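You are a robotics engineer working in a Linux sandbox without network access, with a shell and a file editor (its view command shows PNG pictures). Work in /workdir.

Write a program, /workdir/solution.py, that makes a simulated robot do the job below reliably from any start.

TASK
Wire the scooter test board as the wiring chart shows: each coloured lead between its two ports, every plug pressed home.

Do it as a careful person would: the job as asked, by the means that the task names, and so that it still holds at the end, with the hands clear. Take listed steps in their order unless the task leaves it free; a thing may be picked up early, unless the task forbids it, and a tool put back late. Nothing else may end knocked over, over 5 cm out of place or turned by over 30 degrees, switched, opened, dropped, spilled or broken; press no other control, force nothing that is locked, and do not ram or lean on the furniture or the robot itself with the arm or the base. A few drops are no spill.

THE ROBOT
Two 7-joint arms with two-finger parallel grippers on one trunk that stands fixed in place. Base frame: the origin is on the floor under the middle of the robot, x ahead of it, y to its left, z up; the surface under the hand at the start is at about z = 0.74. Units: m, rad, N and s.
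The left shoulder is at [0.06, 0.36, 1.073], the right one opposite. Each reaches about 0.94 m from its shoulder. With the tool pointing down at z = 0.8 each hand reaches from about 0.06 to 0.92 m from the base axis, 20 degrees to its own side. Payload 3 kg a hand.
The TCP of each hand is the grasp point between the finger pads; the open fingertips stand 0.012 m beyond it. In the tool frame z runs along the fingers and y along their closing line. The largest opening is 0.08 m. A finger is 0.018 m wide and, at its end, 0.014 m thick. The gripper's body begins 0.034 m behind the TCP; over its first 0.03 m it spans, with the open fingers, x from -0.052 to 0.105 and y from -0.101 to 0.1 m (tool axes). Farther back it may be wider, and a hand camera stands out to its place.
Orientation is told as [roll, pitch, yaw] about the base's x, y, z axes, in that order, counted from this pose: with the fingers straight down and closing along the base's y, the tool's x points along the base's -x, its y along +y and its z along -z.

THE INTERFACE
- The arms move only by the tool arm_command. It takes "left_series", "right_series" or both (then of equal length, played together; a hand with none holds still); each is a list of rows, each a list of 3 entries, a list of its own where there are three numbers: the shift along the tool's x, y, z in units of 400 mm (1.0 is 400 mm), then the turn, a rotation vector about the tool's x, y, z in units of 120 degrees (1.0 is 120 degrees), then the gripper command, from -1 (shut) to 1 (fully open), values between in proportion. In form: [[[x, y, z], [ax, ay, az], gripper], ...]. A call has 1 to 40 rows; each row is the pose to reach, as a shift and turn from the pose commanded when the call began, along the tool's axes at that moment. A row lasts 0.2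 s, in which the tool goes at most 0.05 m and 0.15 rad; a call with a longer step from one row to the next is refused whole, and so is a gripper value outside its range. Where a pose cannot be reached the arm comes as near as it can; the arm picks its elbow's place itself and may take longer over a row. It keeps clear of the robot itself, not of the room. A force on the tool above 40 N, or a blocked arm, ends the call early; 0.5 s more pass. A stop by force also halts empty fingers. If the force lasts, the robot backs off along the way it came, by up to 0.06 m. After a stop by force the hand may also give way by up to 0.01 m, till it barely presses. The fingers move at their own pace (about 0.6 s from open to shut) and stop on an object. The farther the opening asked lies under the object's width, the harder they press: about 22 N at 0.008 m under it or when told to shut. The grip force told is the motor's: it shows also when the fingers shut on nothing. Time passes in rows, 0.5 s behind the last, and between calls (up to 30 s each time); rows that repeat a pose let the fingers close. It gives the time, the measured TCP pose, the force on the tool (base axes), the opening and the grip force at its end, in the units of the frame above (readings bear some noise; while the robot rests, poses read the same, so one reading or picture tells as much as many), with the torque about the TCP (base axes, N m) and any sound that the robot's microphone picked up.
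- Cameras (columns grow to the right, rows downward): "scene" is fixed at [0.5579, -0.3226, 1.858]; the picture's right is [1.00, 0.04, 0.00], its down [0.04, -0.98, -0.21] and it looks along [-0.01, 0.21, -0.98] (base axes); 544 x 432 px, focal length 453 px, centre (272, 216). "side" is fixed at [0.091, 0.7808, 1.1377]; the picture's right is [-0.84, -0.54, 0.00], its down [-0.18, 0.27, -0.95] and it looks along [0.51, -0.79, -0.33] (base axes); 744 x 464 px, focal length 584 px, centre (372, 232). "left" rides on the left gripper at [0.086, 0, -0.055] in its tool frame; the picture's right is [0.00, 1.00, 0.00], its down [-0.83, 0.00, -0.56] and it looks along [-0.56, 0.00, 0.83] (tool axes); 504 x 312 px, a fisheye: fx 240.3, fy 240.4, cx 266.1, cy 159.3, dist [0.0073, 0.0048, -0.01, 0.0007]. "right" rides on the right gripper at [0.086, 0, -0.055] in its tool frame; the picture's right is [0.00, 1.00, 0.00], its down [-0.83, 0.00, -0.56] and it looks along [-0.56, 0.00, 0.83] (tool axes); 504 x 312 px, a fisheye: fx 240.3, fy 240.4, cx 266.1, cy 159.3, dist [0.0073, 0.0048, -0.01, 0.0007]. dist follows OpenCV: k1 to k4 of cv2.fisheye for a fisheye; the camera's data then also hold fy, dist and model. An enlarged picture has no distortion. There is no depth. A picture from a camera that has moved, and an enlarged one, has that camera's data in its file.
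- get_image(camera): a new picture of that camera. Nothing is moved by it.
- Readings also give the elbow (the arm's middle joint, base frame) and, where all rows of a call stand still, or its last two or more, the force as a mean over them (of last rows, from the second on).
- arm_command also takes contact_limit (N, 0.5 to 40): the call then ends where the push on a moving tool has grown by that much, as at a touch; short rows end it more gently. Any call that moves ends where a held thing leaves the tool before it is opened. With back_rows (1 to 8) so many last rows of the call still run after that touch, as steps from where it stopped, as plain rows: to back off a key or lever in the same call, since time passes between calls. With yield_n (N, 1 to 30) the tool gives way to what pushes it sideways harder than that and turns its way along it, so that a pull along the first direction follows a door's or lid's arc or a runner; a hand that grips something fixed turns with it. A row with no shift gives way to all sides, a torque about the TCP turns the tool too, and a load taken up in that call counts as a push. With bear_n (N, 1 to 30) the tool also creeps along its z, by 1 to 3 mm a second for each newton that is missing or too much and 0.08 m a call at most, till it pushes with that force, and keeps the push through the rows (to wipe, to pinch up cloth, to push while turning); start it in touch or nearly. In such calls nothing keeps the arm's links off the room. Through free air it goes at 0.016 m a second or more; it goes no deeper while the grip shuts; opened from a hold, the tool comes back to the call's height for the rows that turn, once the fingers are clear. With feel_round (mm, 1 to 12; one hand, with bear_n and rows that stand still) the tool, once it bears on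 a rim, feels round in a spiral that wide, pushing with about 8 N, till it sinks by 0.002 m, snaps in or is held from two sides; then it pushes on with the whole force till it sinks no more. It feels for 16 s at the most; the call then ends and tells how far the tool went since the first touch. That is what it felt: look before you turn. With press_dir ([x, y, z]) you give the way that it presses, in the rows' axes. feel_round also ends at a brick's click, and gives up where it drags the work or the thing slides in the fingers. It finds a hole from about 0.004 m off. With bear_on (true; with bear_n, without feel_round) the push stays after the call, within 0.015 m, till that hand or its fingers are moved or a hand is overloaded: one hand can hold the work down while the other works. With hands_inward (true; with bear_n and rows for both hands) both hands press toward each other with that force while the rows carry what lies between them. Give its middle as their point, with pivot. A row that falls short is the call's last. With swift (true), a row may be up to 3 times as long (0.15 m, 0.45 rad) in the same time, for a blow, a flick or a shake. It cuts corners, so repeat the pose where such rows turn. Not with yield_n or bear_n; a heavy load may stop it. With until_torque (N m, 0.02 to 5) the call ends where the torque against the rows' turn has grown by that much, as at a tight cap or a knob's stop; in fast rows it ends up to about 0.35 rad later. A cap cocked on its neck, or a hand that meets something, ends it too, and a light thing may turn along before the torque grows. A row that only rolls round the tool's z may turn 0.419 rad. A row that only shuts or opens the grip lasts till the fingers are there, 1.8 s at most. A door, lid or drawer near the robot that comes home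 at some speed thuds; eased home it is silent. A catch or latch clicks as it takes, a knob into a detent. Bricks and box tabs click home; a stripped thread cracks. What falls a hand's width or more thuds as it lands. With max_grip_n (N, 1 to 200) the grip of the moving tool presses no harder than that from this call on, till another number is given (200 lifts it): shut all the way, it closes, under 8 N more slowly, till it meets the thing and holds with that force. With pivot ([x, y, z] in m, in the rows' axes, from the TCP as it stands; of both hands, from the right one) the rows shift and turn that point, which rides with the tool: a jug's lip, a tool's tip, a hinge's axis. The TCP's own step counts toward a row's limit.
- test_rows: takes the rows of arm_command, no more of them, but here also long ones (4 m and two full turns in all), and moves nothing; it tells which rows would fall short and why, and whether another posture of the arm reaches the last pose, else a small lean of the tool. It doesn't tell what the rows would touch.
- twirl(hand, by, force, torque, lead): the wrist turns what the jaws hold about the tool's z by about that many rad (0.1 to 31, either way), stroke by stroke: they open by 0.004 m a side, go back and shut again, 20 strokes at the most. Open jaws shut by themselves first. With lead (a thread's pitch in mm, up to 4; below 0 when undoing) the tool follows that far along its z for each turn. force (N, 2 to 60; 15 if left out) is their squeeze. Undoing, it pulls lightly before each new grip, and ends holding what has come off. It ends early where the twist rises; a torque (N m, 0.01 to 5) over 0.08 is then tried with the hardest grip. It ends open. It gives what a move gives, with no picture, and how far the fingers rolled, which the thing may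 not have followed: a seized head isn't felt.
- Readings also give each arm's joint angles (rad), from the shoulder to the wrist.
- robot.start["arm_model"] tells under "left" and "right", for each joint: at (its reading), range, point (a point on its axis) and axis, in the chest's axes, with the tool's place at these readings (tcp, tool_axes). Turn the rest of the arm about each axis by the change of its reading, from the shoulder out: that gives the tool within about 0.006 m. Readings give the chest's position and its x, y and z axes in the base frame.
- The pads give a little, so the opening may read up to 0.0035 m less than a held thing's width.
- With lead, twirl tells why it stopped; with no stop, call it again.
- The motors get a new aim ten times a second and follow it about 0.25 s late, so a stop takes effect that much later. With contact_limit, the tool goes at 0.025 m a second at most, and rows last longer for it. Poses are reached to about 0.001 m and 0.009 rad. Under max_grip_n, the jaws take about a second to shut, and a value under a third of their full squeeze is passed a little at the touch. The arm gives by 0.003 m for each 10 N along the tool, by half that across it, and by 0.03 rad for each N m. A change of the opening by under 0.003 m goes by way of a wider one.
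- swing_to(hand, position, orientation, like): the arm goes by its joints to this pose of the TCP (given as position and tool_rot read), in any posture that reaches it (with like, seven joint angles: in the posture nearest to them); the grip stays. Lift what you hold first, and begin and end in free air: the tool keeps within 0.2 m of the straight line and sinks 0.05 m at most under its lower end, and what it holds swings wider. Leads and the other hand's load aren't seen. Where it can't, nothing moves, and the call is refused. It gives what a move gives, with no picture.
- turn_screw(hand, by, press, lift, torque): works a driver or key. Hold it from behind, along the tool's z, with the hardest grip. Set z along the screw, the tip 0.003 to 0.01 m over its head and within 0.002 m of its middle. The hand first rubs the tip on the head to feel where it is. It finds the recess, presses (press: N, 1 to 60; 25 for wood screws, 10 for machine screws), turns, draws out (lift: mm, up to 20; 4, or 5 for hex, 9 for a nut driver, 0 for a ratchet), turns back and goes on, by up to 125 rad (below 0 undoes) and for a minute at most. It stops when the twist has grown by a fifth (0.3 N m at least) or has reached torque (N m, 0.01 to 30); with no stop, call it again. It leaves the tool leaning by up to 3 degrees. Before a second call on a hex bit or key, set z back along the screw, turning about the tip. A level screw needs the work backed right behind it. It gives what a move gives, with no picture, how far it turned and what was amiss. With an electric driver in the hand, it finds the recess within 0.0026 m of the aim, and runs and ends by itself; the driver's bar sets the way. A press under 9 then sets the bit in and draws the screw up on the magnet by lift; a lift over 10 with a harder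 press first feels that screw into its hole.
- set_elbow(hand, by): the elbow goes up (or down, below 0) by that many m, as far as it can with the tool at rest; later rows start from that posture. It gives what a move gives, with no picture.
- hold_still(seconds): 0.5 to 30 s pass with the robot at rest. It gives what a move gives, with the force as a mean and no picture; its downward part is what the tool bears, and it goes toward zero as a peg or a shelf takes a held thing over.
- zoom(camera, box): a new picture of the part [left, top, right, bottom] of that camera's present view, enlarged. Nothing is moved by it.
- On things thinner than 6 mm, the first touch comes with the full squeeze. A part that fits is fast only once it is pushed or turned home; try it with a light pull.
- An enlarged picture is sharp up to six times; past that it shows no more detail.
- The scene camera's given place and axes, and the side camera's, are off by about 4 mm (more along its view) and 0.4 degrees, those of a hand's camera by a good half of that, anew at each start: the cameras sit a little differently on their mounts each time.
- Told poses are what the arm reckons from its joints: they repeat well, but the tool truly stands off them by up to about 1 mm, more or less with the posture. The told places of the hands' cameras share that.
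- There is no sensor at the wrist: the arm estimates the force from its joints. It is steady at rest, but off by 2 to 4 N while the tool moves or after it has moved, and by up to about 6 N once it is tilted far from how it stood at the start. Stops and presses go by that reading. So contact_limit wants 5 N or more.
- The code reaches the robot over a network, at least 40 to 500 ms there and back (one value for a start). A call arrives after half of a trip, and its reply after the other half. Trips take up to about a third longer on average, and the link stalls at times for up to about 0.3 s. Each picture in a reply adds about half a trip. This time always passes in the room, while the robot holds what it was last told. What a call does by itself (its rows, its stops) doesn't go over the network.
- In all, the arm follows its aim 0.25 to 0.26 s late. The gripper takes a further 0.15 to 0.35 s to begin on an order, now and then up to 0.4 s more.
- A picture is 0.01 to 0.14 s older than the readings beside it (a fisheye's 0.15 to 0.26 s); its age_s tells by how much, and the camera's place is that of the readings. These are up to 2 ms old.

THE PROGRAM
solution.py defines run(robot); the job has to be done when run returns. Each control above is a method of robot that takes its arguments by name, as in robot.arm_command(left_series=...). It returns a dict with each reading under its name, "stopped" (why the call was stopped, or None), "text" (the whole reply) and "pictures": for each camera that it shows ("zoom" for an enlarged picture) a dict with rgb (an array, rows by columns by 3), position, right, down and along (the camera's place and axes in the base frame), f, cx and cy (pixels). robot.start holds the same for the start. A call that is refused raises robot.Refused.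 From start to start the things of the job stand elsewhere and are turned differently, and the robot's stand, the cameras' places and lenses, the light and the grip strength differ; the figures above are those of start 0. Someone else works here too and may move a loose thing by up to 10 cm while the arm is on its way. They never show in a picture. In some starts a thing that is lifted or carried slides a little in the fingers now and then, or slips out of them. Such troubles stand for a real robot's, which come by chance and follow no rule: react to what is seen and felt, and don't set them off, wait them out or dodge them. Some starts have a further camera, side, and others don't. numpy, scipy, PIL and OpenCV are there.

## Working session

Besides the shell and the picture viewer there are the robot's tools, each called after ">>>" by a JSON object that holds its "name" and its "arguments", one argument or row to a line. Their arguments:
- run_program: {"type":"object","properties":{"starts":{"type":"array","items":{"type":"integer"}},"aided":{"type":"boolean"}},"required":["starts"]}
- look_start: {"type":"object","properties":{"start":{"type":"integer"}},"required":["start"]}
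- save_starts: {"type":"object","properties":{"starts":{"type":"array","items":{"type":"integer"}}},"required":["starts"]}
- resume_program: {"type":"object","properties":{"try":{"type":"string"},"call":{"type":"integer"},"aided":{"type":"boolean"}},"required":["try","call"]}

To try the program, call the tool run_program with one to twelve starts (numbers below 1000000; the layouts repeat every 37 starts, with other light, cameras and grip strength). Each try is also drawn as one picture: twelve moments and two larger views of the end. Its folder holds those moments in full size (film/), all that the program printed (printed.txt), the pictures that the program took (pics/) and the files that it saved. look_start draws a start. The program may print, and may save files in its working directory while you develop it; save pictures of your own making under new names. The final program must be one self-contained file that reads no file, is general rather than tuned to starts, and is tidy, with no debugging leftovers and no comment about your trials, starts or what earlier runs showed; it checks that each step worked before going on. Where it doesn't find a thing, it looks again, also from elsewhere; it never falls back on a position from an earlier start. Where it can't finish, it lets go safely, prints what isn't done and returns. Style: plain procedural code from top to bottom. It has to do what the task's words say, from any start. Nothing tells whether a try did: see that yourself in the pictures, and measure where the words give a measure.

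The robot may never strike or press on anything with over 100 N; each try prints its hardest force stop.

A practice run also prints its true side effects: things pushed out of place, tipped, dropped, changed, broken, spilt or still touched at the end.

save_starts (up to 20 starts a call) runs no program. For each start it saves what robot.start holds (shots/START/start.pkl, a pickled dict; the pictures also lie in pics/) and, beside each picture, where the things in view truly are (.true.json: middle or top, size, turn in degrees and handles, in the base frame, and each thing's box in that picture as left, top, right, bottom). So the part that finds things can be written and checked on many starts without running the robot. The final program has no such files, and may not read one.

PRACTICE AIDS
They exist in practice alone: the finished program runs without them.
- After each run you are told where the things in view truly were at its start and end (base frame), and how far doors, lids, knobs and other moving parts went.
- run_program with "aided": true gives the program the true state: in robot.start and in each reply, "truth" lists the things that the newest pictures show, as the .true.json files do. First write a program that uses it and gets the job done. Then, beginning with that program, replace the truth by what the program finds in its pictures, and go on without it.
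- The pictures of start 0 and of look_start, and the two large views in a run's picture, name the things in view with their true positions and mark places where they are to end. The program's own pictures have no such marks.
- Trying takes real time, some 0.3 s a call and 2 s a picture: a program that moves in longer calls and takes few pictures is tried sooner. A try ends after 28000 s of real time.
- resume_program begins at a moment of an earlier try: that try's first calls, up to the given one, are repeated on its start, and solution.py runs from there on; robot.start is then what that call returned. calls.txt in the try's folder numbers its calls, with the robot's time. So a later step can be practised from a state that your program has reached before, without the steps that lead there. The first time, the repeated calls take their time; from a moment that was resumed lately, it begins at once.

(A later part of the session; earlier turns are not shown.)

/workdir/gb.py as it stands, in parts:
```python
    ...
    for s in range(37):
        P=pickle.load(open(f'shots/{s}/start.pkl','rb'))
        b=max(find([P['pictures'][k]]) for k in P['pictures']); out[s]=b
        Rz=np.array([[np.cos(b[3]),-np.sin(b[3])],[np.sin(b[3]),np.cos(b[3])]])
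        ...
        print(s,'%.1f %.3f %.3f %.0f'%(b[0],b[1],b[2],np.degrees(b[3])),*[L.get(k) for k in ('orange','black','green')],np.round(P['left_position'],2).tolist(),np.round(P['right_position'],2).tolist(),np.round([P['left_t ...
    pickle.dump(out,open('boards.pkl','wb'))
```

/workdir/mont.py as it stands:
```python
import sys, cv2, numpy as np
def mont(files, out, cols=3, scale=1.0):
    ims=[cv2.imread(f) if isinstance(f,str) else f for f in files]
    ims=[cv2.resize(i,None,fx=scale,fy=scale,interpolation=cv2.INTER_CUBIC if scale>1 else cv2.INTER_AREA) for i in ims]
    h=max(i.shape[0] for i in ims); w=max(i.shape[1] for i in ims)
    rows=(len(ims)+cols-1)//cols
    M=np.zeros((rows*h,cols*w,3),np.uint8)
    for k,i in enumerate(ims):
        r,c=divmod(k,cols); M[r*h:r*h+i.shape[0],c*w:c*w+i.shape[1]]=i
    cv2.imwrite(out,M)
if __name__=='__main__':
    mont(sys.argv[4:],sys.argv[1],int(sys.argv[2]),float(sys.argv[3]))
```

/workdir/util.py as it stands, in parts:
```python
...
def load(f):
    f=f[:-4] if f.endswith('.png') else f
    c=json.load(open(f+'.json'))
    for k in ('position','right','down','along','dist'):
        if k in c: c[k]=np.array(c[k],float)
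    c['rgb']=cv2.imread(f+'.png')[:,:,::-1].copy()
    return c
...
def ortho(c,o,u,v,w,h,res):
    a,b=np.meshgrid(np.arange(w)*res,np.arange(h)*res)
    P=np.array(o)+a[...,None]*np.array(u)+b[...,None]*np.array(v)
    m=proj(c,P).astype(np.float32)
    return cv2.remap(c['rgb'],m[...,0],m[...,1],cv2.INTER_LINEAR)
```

View /workdir/v/a.png

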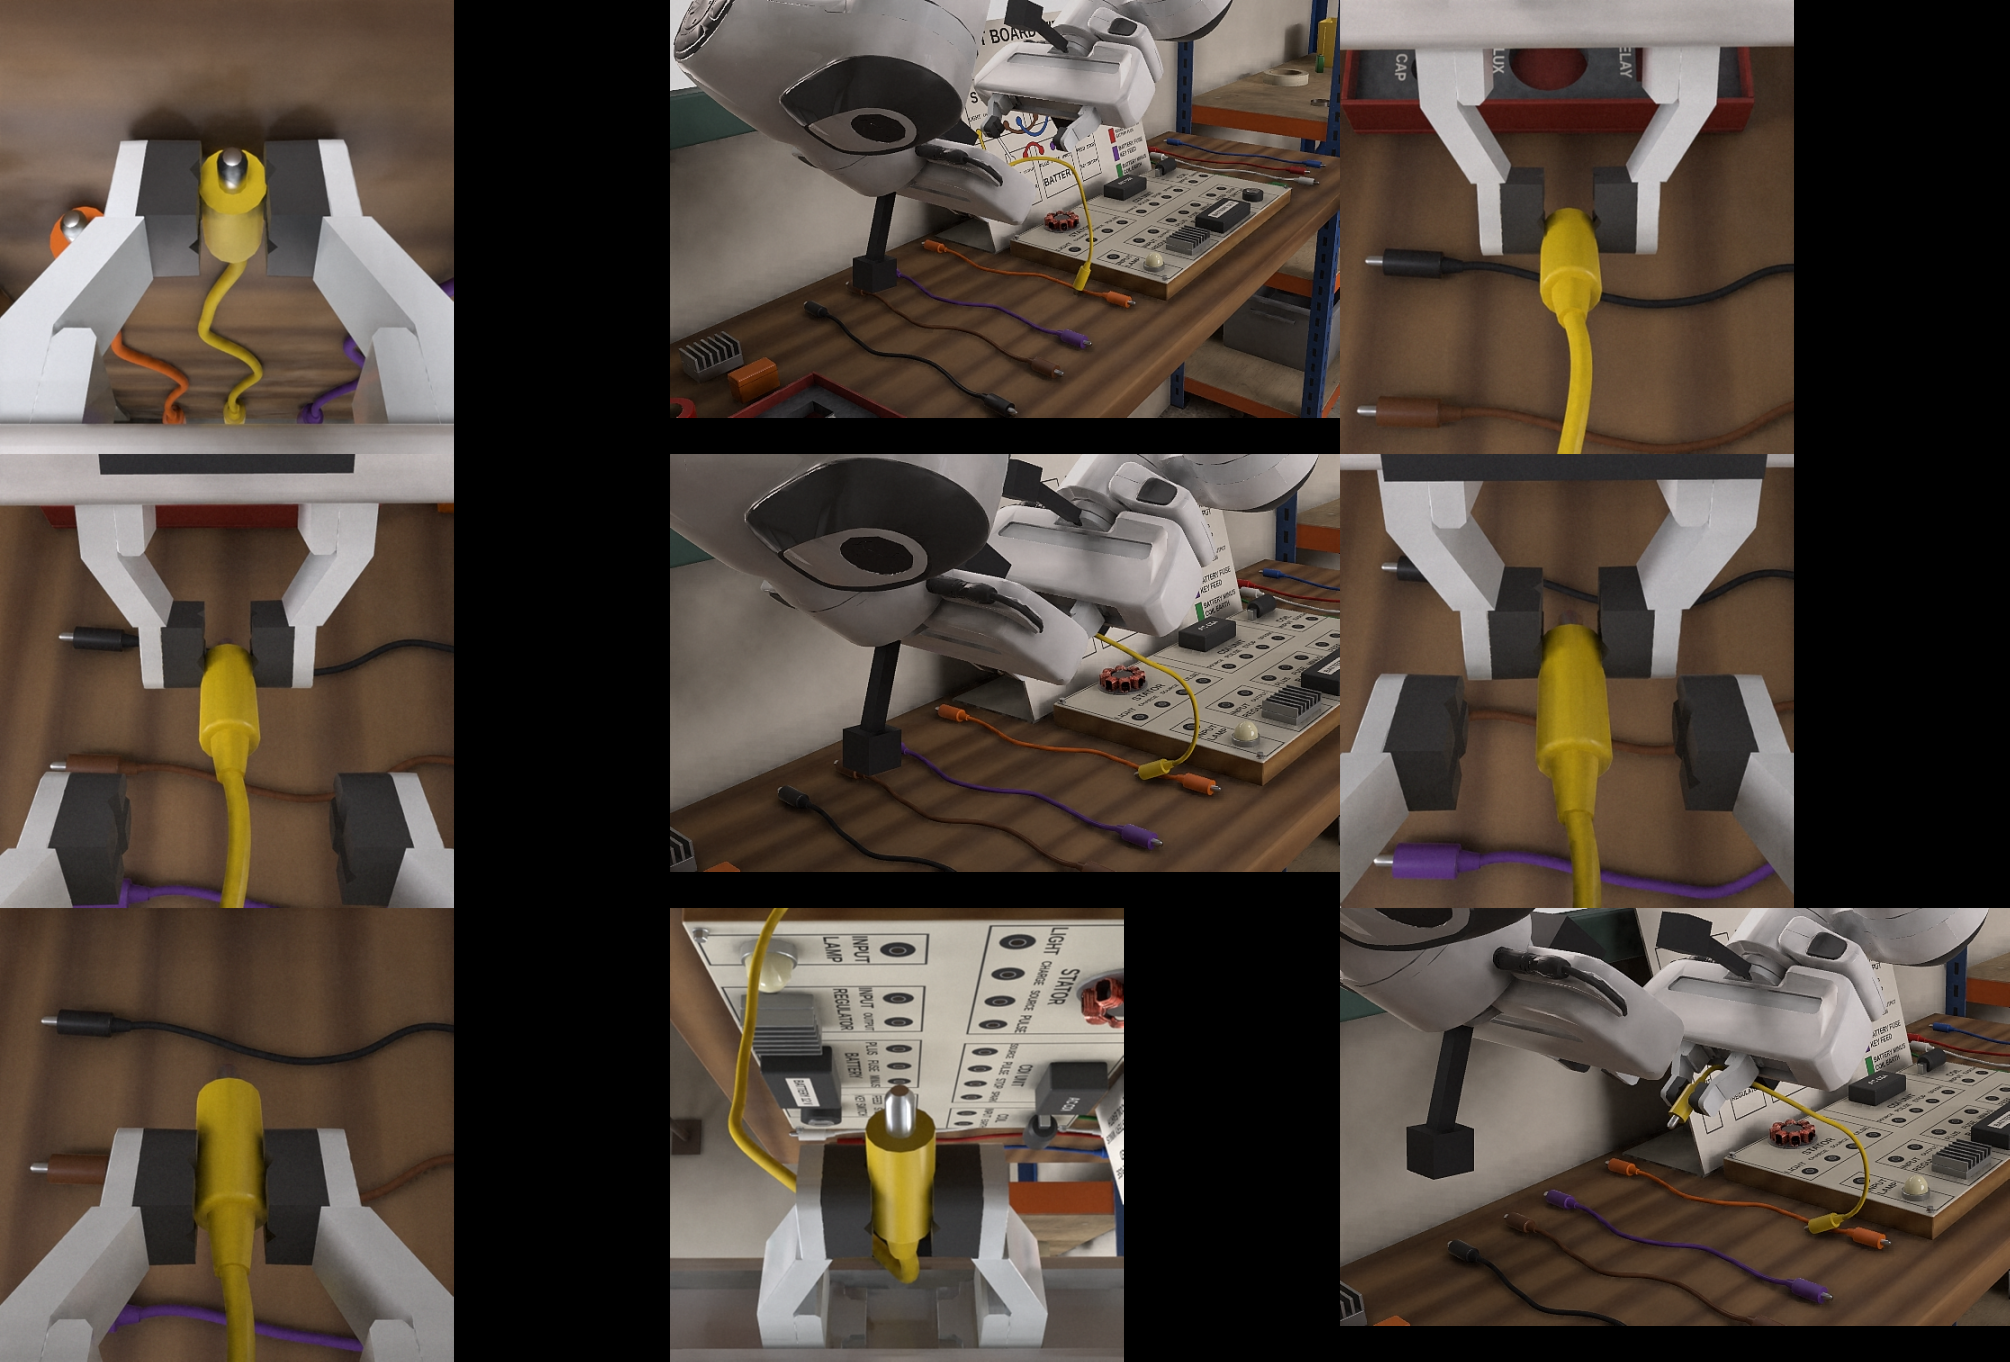

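View /workdir/v/b.png

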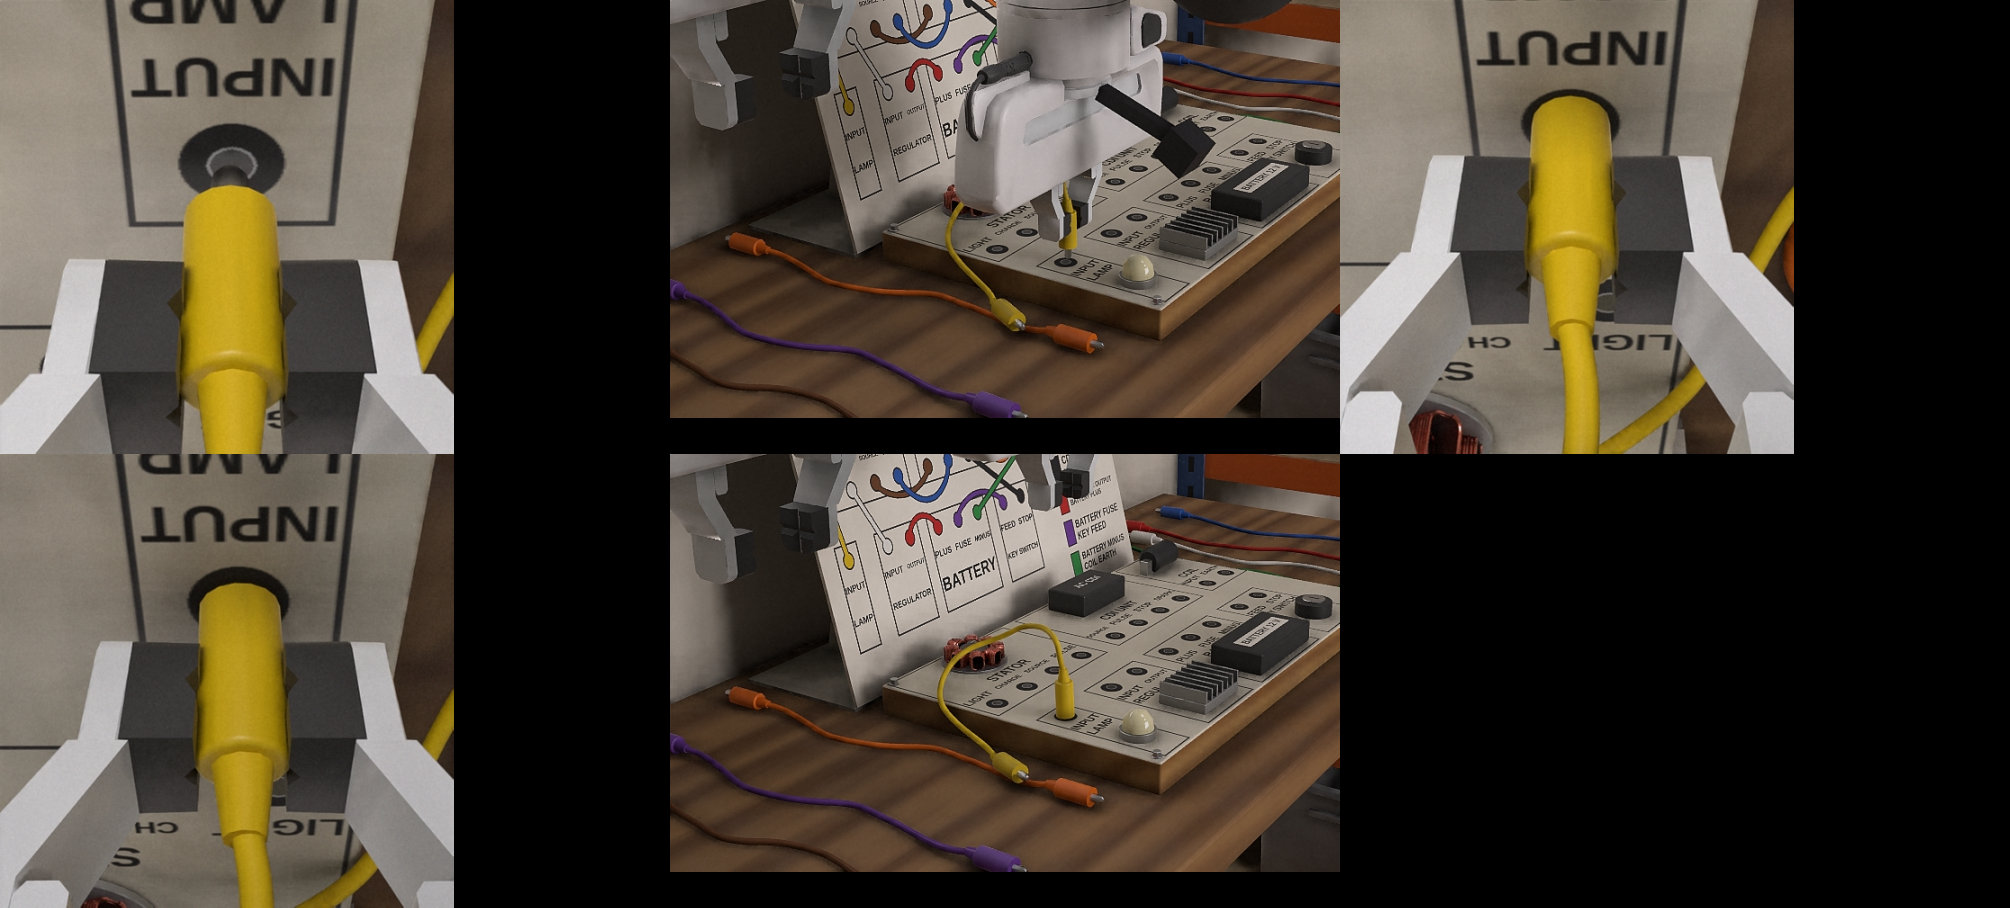

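```bash
cd /workdir && cat > o1.py <<'E'
from util import *
import pickle,sys
B=pickle.load(open('boards.pkl','rb')); out=[]
for s in map(int,sys.argv[1:]):
    P=pickle.load(open(f'shots/{s}/start.pkl','rb'))['pictures']; b=B[s]; u=np.array([np.cos(b[3]),np.sin(b[3]),0]); v=np.array([-u[1],u[0],0])
    c=P['scene']; im=ortho(c,np.array([b[1],b[2],0.745])+0.3*u-0.15*v,-v,-u,480,520,0.001).copy()
    for y in (0.3,0.4,0.5,0.6): cv2.line(im,(int((y-0.15)*1000),0),(int((y-0.15)*1000),8),(255,255,0),2)
    for x in (0.2,0.1,0,-0.1,-0.2): cv2.line(im,(0,int((0.3-x)*1000)),(8,int((0.3-x)*1000)),(255,255,0),2)
    cv2.putText(im,str(s),(20,30),0,1,(255,255,0),2); out.append(im[:,:,::-1])
while len(out)%4: out.append(out[0]*0)
cv2.imwrite('v/a.png',np.vstack([np.hstack(out[i:i+4]) for i in range(0,len(out),4)]))
E
python3 o1.py 0 4 8 9 12 24 11 13 14 15 17 19; python3 -c "
import pickle
m=pickle.load(open('shots/0/start.pkl','rb'))['arm_model']
for k,v in m['left'].items(): print(k,v)
print(m['right']['range'])"
```

```text
at [0.20996, 0.31259, 0.09355, 1.7544, -0.03264, 1.076, 0.31416]
range [[-2.86234, 2.86234], [-1.72788, 1.72788], [-2.86234, 2.86234], [0.10472, 3.03687], [-2.86234, 2.86234], [-0.57596, 3.12414], [-3.64774, 2.07694]]
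point [[0.06, 0.36, 0.0], [0.06, 0.36, 0.0], [0.155, 0.3397, 0.3007], [0.2299, 0.3159, 0.2754], [0.5893, 0.2018, 0.1657], [0.5893, 0.2018, 0.1657], [0.673, 0.1745, 0.0587]]
axis [[0.0, 0.0, -1.0], [0.2085, 0.978, 0.0], [-0.3007, 0.0641, -0.9516], [0.2945, 0.9552, -0.0287], [-0.8369, 0.2724, 0.4747], [0.3094, 0.9509, 0.0], [-0.0001, 0.0001, 1.0]]
slides [False, False, False, False, False, False, False]
tcp [0.673, 0.1745, -0.0413]
tool_axes [[-1.0, 0.0004, -0.0001], [0.0004, 1.0, -0.0001], [0.0001, -0.0001, -1.0]]
[[-2.86234, 2.86234], [-1.72788, 1.72788], [-2.86234, 2.86234], [0.10472, 3.03687], [-2.86234, 2.86234], [-0.57596, 3.12414], [-3.64774, 2.07694]]
```

View /workdir/v/a.png

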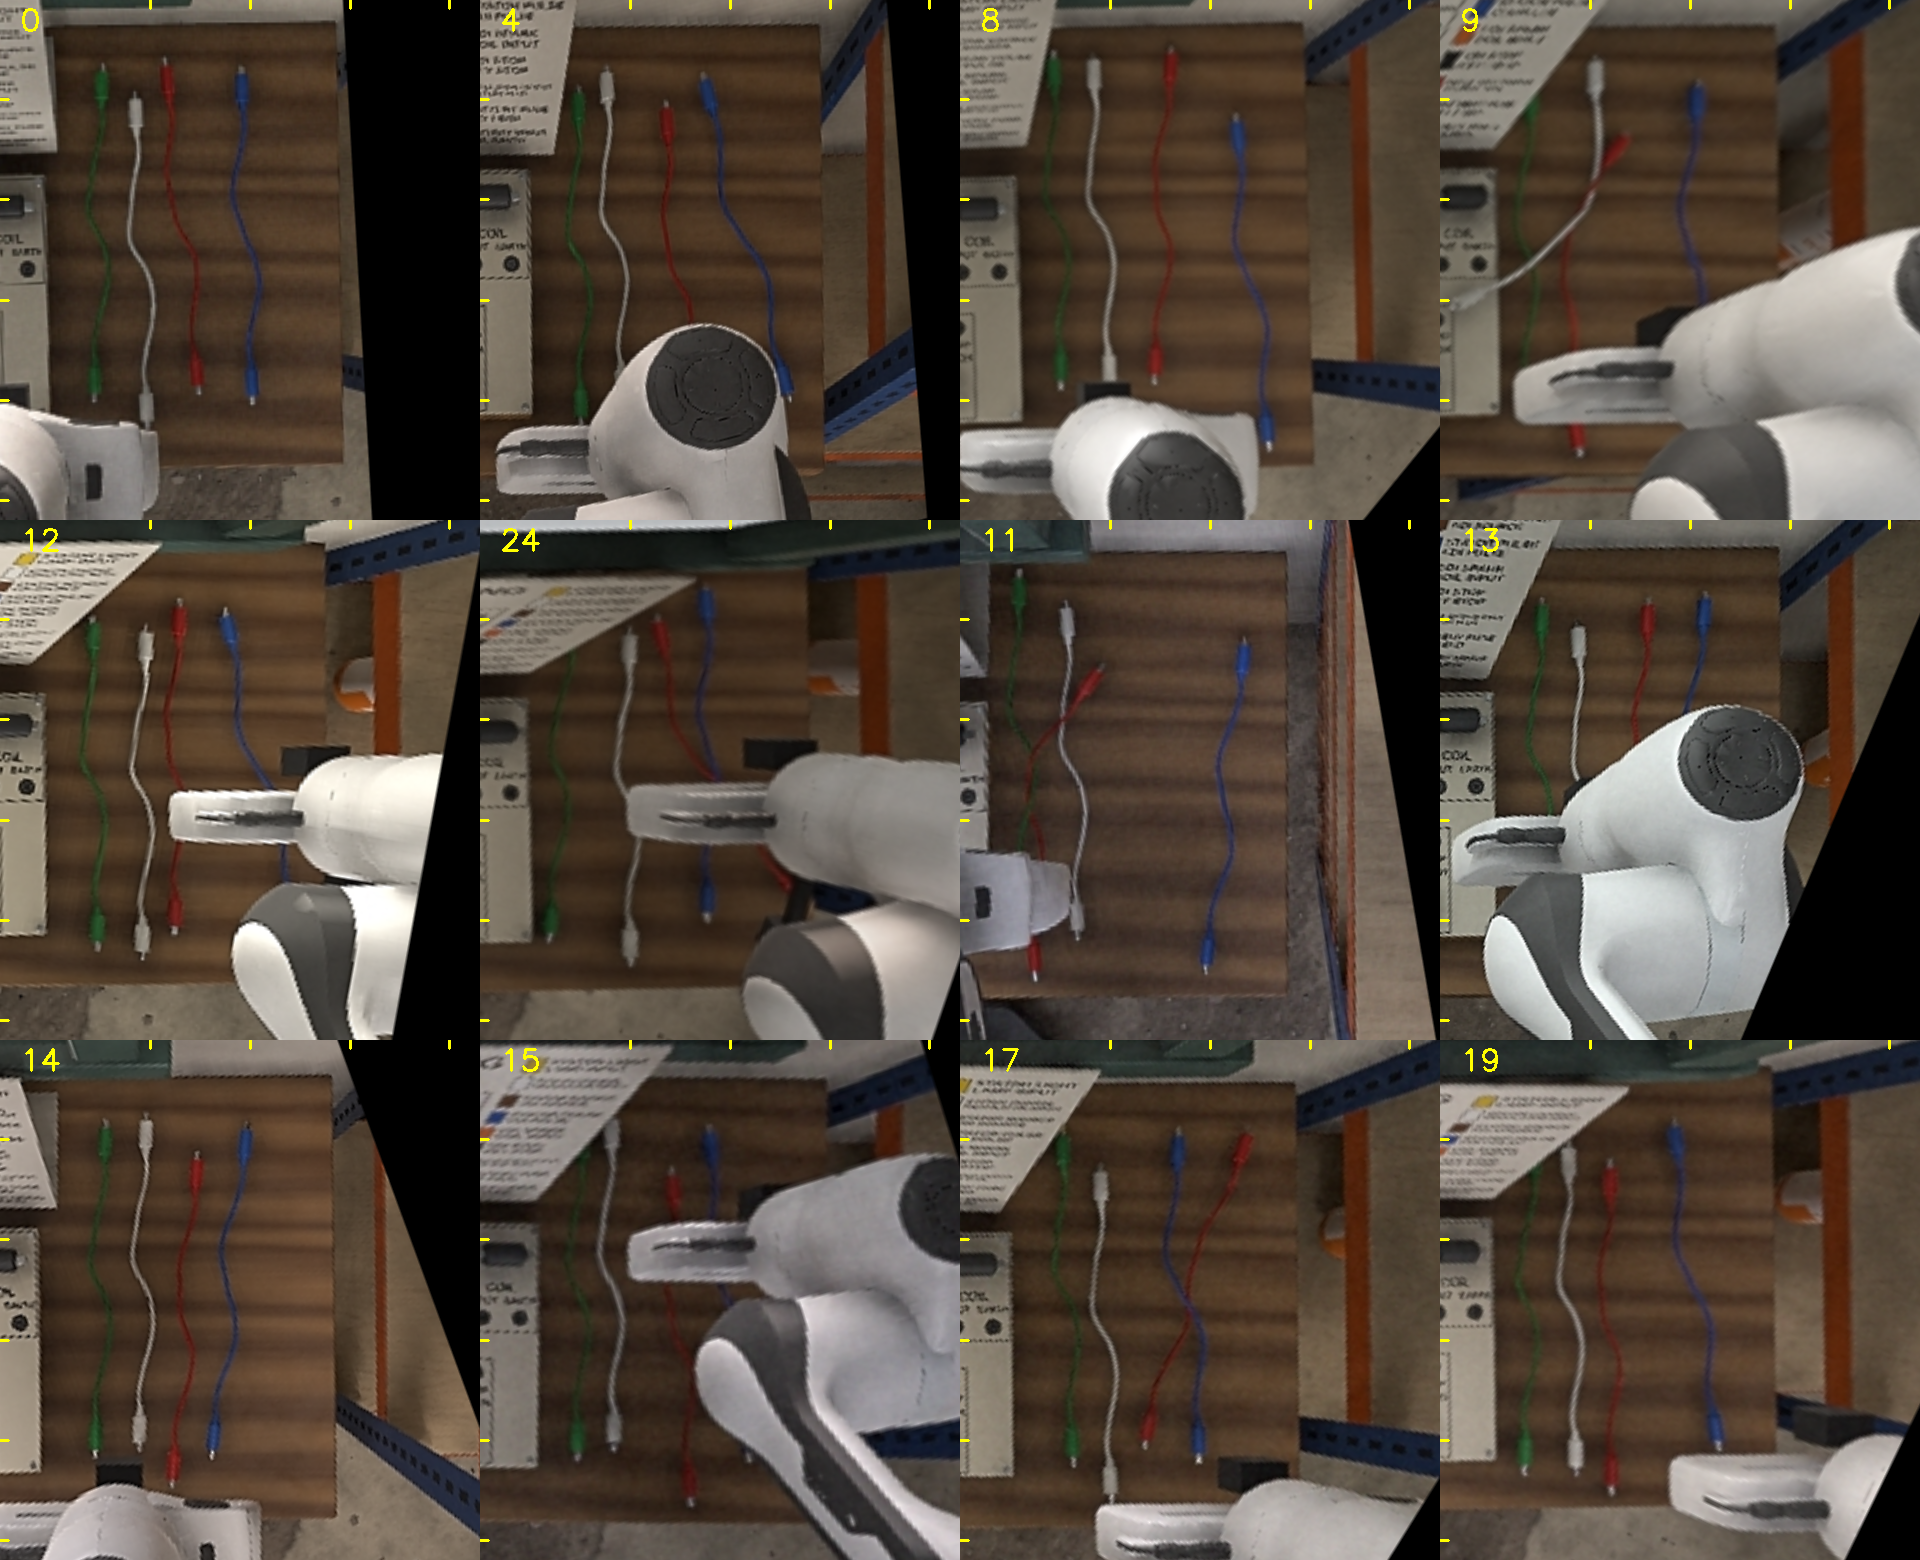

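```bash
cd /workdir && tail -25 runs/006_start0/solution.py; python3 - <<'E'
import json,glob,pickle,numpy as np
zs=[]
for s in range(37):
    T=[t for f in glob.glob(f'shots/{s}/pics/*.true.json') for t in json.load(open(f))['things'] if 'plug' in t['name']]
    zs.append(min(t['centre'][2] for t in T))
print(zs)
for s in range(6):
    P=pickle.load(open(f'shots/{s}/start.pkl','rb'))
    print(P['chest position'],[(k,c['f'],c['cx'],c['cy'],c['rgb'].shape) for k,c in P['pictures'].items() if k in('left','right')])
print(P.keys()); print({k:v for k,v in P['pictures']['left'].items() if k!='rgb'})
E
cat runs/007_start0/pics/013_zoom.json; ls runs/006_start0/pics | head -20
```

```text
    u,v=proj(c,np.array(P))[0]; h=size/2*c['f']/np.linalg.norm(np.array(P)-c['position'])
    H,W=c['rgb'].shape[:2]
    b=[int(max(0,u-h)),int(max(0,v-h)),int(min(W,u+h)),int(min(H,v+h))]
    try: return RB[0].zoom(camera=cam,box=b)['pictures']['zoom']
    except RB[0].Refused as e: print('zoom refused',b,e)
TC=np.column_stack([[0,1,0],[-0.827,0,-0.562],[-0.562,0,0.827]])
def look(cp,target,up=(0,0,1)):
    a=np.array(target,float)-cp;a/=np.linalg.norm(a); d=np.array(up,float); d-=a*(a@d); d/=np.linalg.norm(d)
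    R=Rot.from_matrix(np.column_stack([np.cross(d,a),d,a])@TC.T).as_matrix(); return np.array(cp)-R@[0.086,0,-0.055],R
def run(robot):
    init(robot); t0=time.time()
    C=np.array([0.575,-0.065,0.77])
    for h,s in (('left',1),('right',-1)):
        o='right' if h=='left' else 'left'
        move(o,[0.45,-s*0.45,1.08],R0)
        for yaw,pitch,dist,dy in [(0,0.55,0.28,0),(0,0,0.22,0.08),(0,0,0.22,-0.08),(-s*1.2,0.1,0.25,0.0),(s*1.2,0.3,0.25,0.0),(0,0.1,0.16,0.08),(0,0.1,0.16,-0.08)]:
            R=rot([0,pitch,yaw]); cp=C+[0,dy,0]-R@TC[:,2]*dist
            move(h,cp-R@[0.086,0,-0.055],R,hold=1)
            robot.get_image(camera=h)
            robot.zoom(camera=h,box=[116,10,416,310])
        move(h,[0.5,0,1.05],R0)
        move(h,[0.62,-0.07,1.0],rot([0,-0.55,0]))
        robot.zoom(camera=h,box=[116,10,416,310])
        move(h,[0.5,0,1.05],R0)
    print(time.time()-t0)
[0.746, 0.746, 0.746, 0.746, 0.746, 0.746, 0.746, 0.746, 0.746, 0.746, 0.746, 0.746, 0.746, 0.746, 0.746, 0.746, 0.746, 0.746, 0.746, 0.746, 0.746, 0.746, 0.746, 0.746, 0.746, 0.746, 0.746, 0.746, 0.746, 0.746, 0.746, 0.746, 0.746, 0.746, 0.746, 0.746, 0.746]
[0.0, -0.0, 1.073] [('right', 240.3, 266.1, 159.3, (312, 504, 3)), ('left', 240.3, 266.1, 159.3, (312, 504, 3))]
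[0.0001, 0.0, 1.0729] [('right', 240.3, 266.1, 159.3, (312, 504, 3)), ('left', 240.3, 266.1, 159.3, (312, 504, 3))]
[0.0001, -0.0, 1.0729] [('right', 240.3, 266.1, 159.3, (312, 504, 3)), ('left', 240.3, 266.1, 159.3, (312, 504, 3))]
[-0.0002, -0.0001, 1.073] [('right', 240.3, 266.1, 159.3, (312, 504, 3)), ('left', 240.3, 266.1, 159.3, (312, 504, 3))]
[0.0001, 0.0001, 1.0731] [('right', 240.3, 266.1, 159.3, (312, 504, 3)), ('left', 240.3, 266.1, 159.3, (312, 504, 3))]
[-0.0001, 0.0001, 1.073] [('right', 240.3, 266.1, 159.3, (312, 504, 3)), ('left', 240.3, 266.1, 159.3, (312, 504, 3))]
dict_keys(['stopped', 'text', 'time', 'left_position', 'left_tool_rot', 'left_force', 'left_ft_torque', 'left_width', 'left_grip_force', 'left_joint angles', 'left_elbow', 'right_position', 'right_tool_rot', 'right_force', 'right_ft_torque', 'right_width', 'right_grip_force', 'right_joint angles', 'right_elbow', 'chest position', 'chest axes', 'pictures', 'arm_model'])
{'position': array([0.5087, 0.2355, 1.1113]), 'right': array([-3.e-04,  1.e+00, -6.e-04]), 'down': array([8.282e-01, 6.000e-04, 5.603e-01]), 'along': array([ 5.603e-01, -3.000e-04, -8.282e-01]), 'f': 240.3, 'cx': 266.1, 'cy': 159.3, 'fy': 240.4, 'dist': array([ 0.0073,  0.0048, -0.01  ,  0.0007]), 'model': 'fisheye', 'age_s': 0.171}
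{"position": [0.5495, 0.2932, 1.0296], "right": [1.0, -0.0015, 0.002], "down": [-0.0006, -0.9358, -0.3525], "along": [0.0024, 0.3525, -0.9358], "f": 605.9, "cx": 253.8, "cy": 187.0, "age_s": 0.239}000_left.json
000_left.png
000_right.json
000_right.png
000_scene.json
000_scene.png
000_side.json
000_side.png
003_left.json
003_left.png
004_zoom.json
004_zoom.png
007_left.json
007_left.png
008_zoom.json
008_zoom.png
010_left.json
010_left.png
011_zoom.json
011_zoom.png
```

```bash
cd /workdir && python3 mont.py v/a.png 4 0.8 runs/006_start0/pics/*zoom.png
```

```text
(no output)
```

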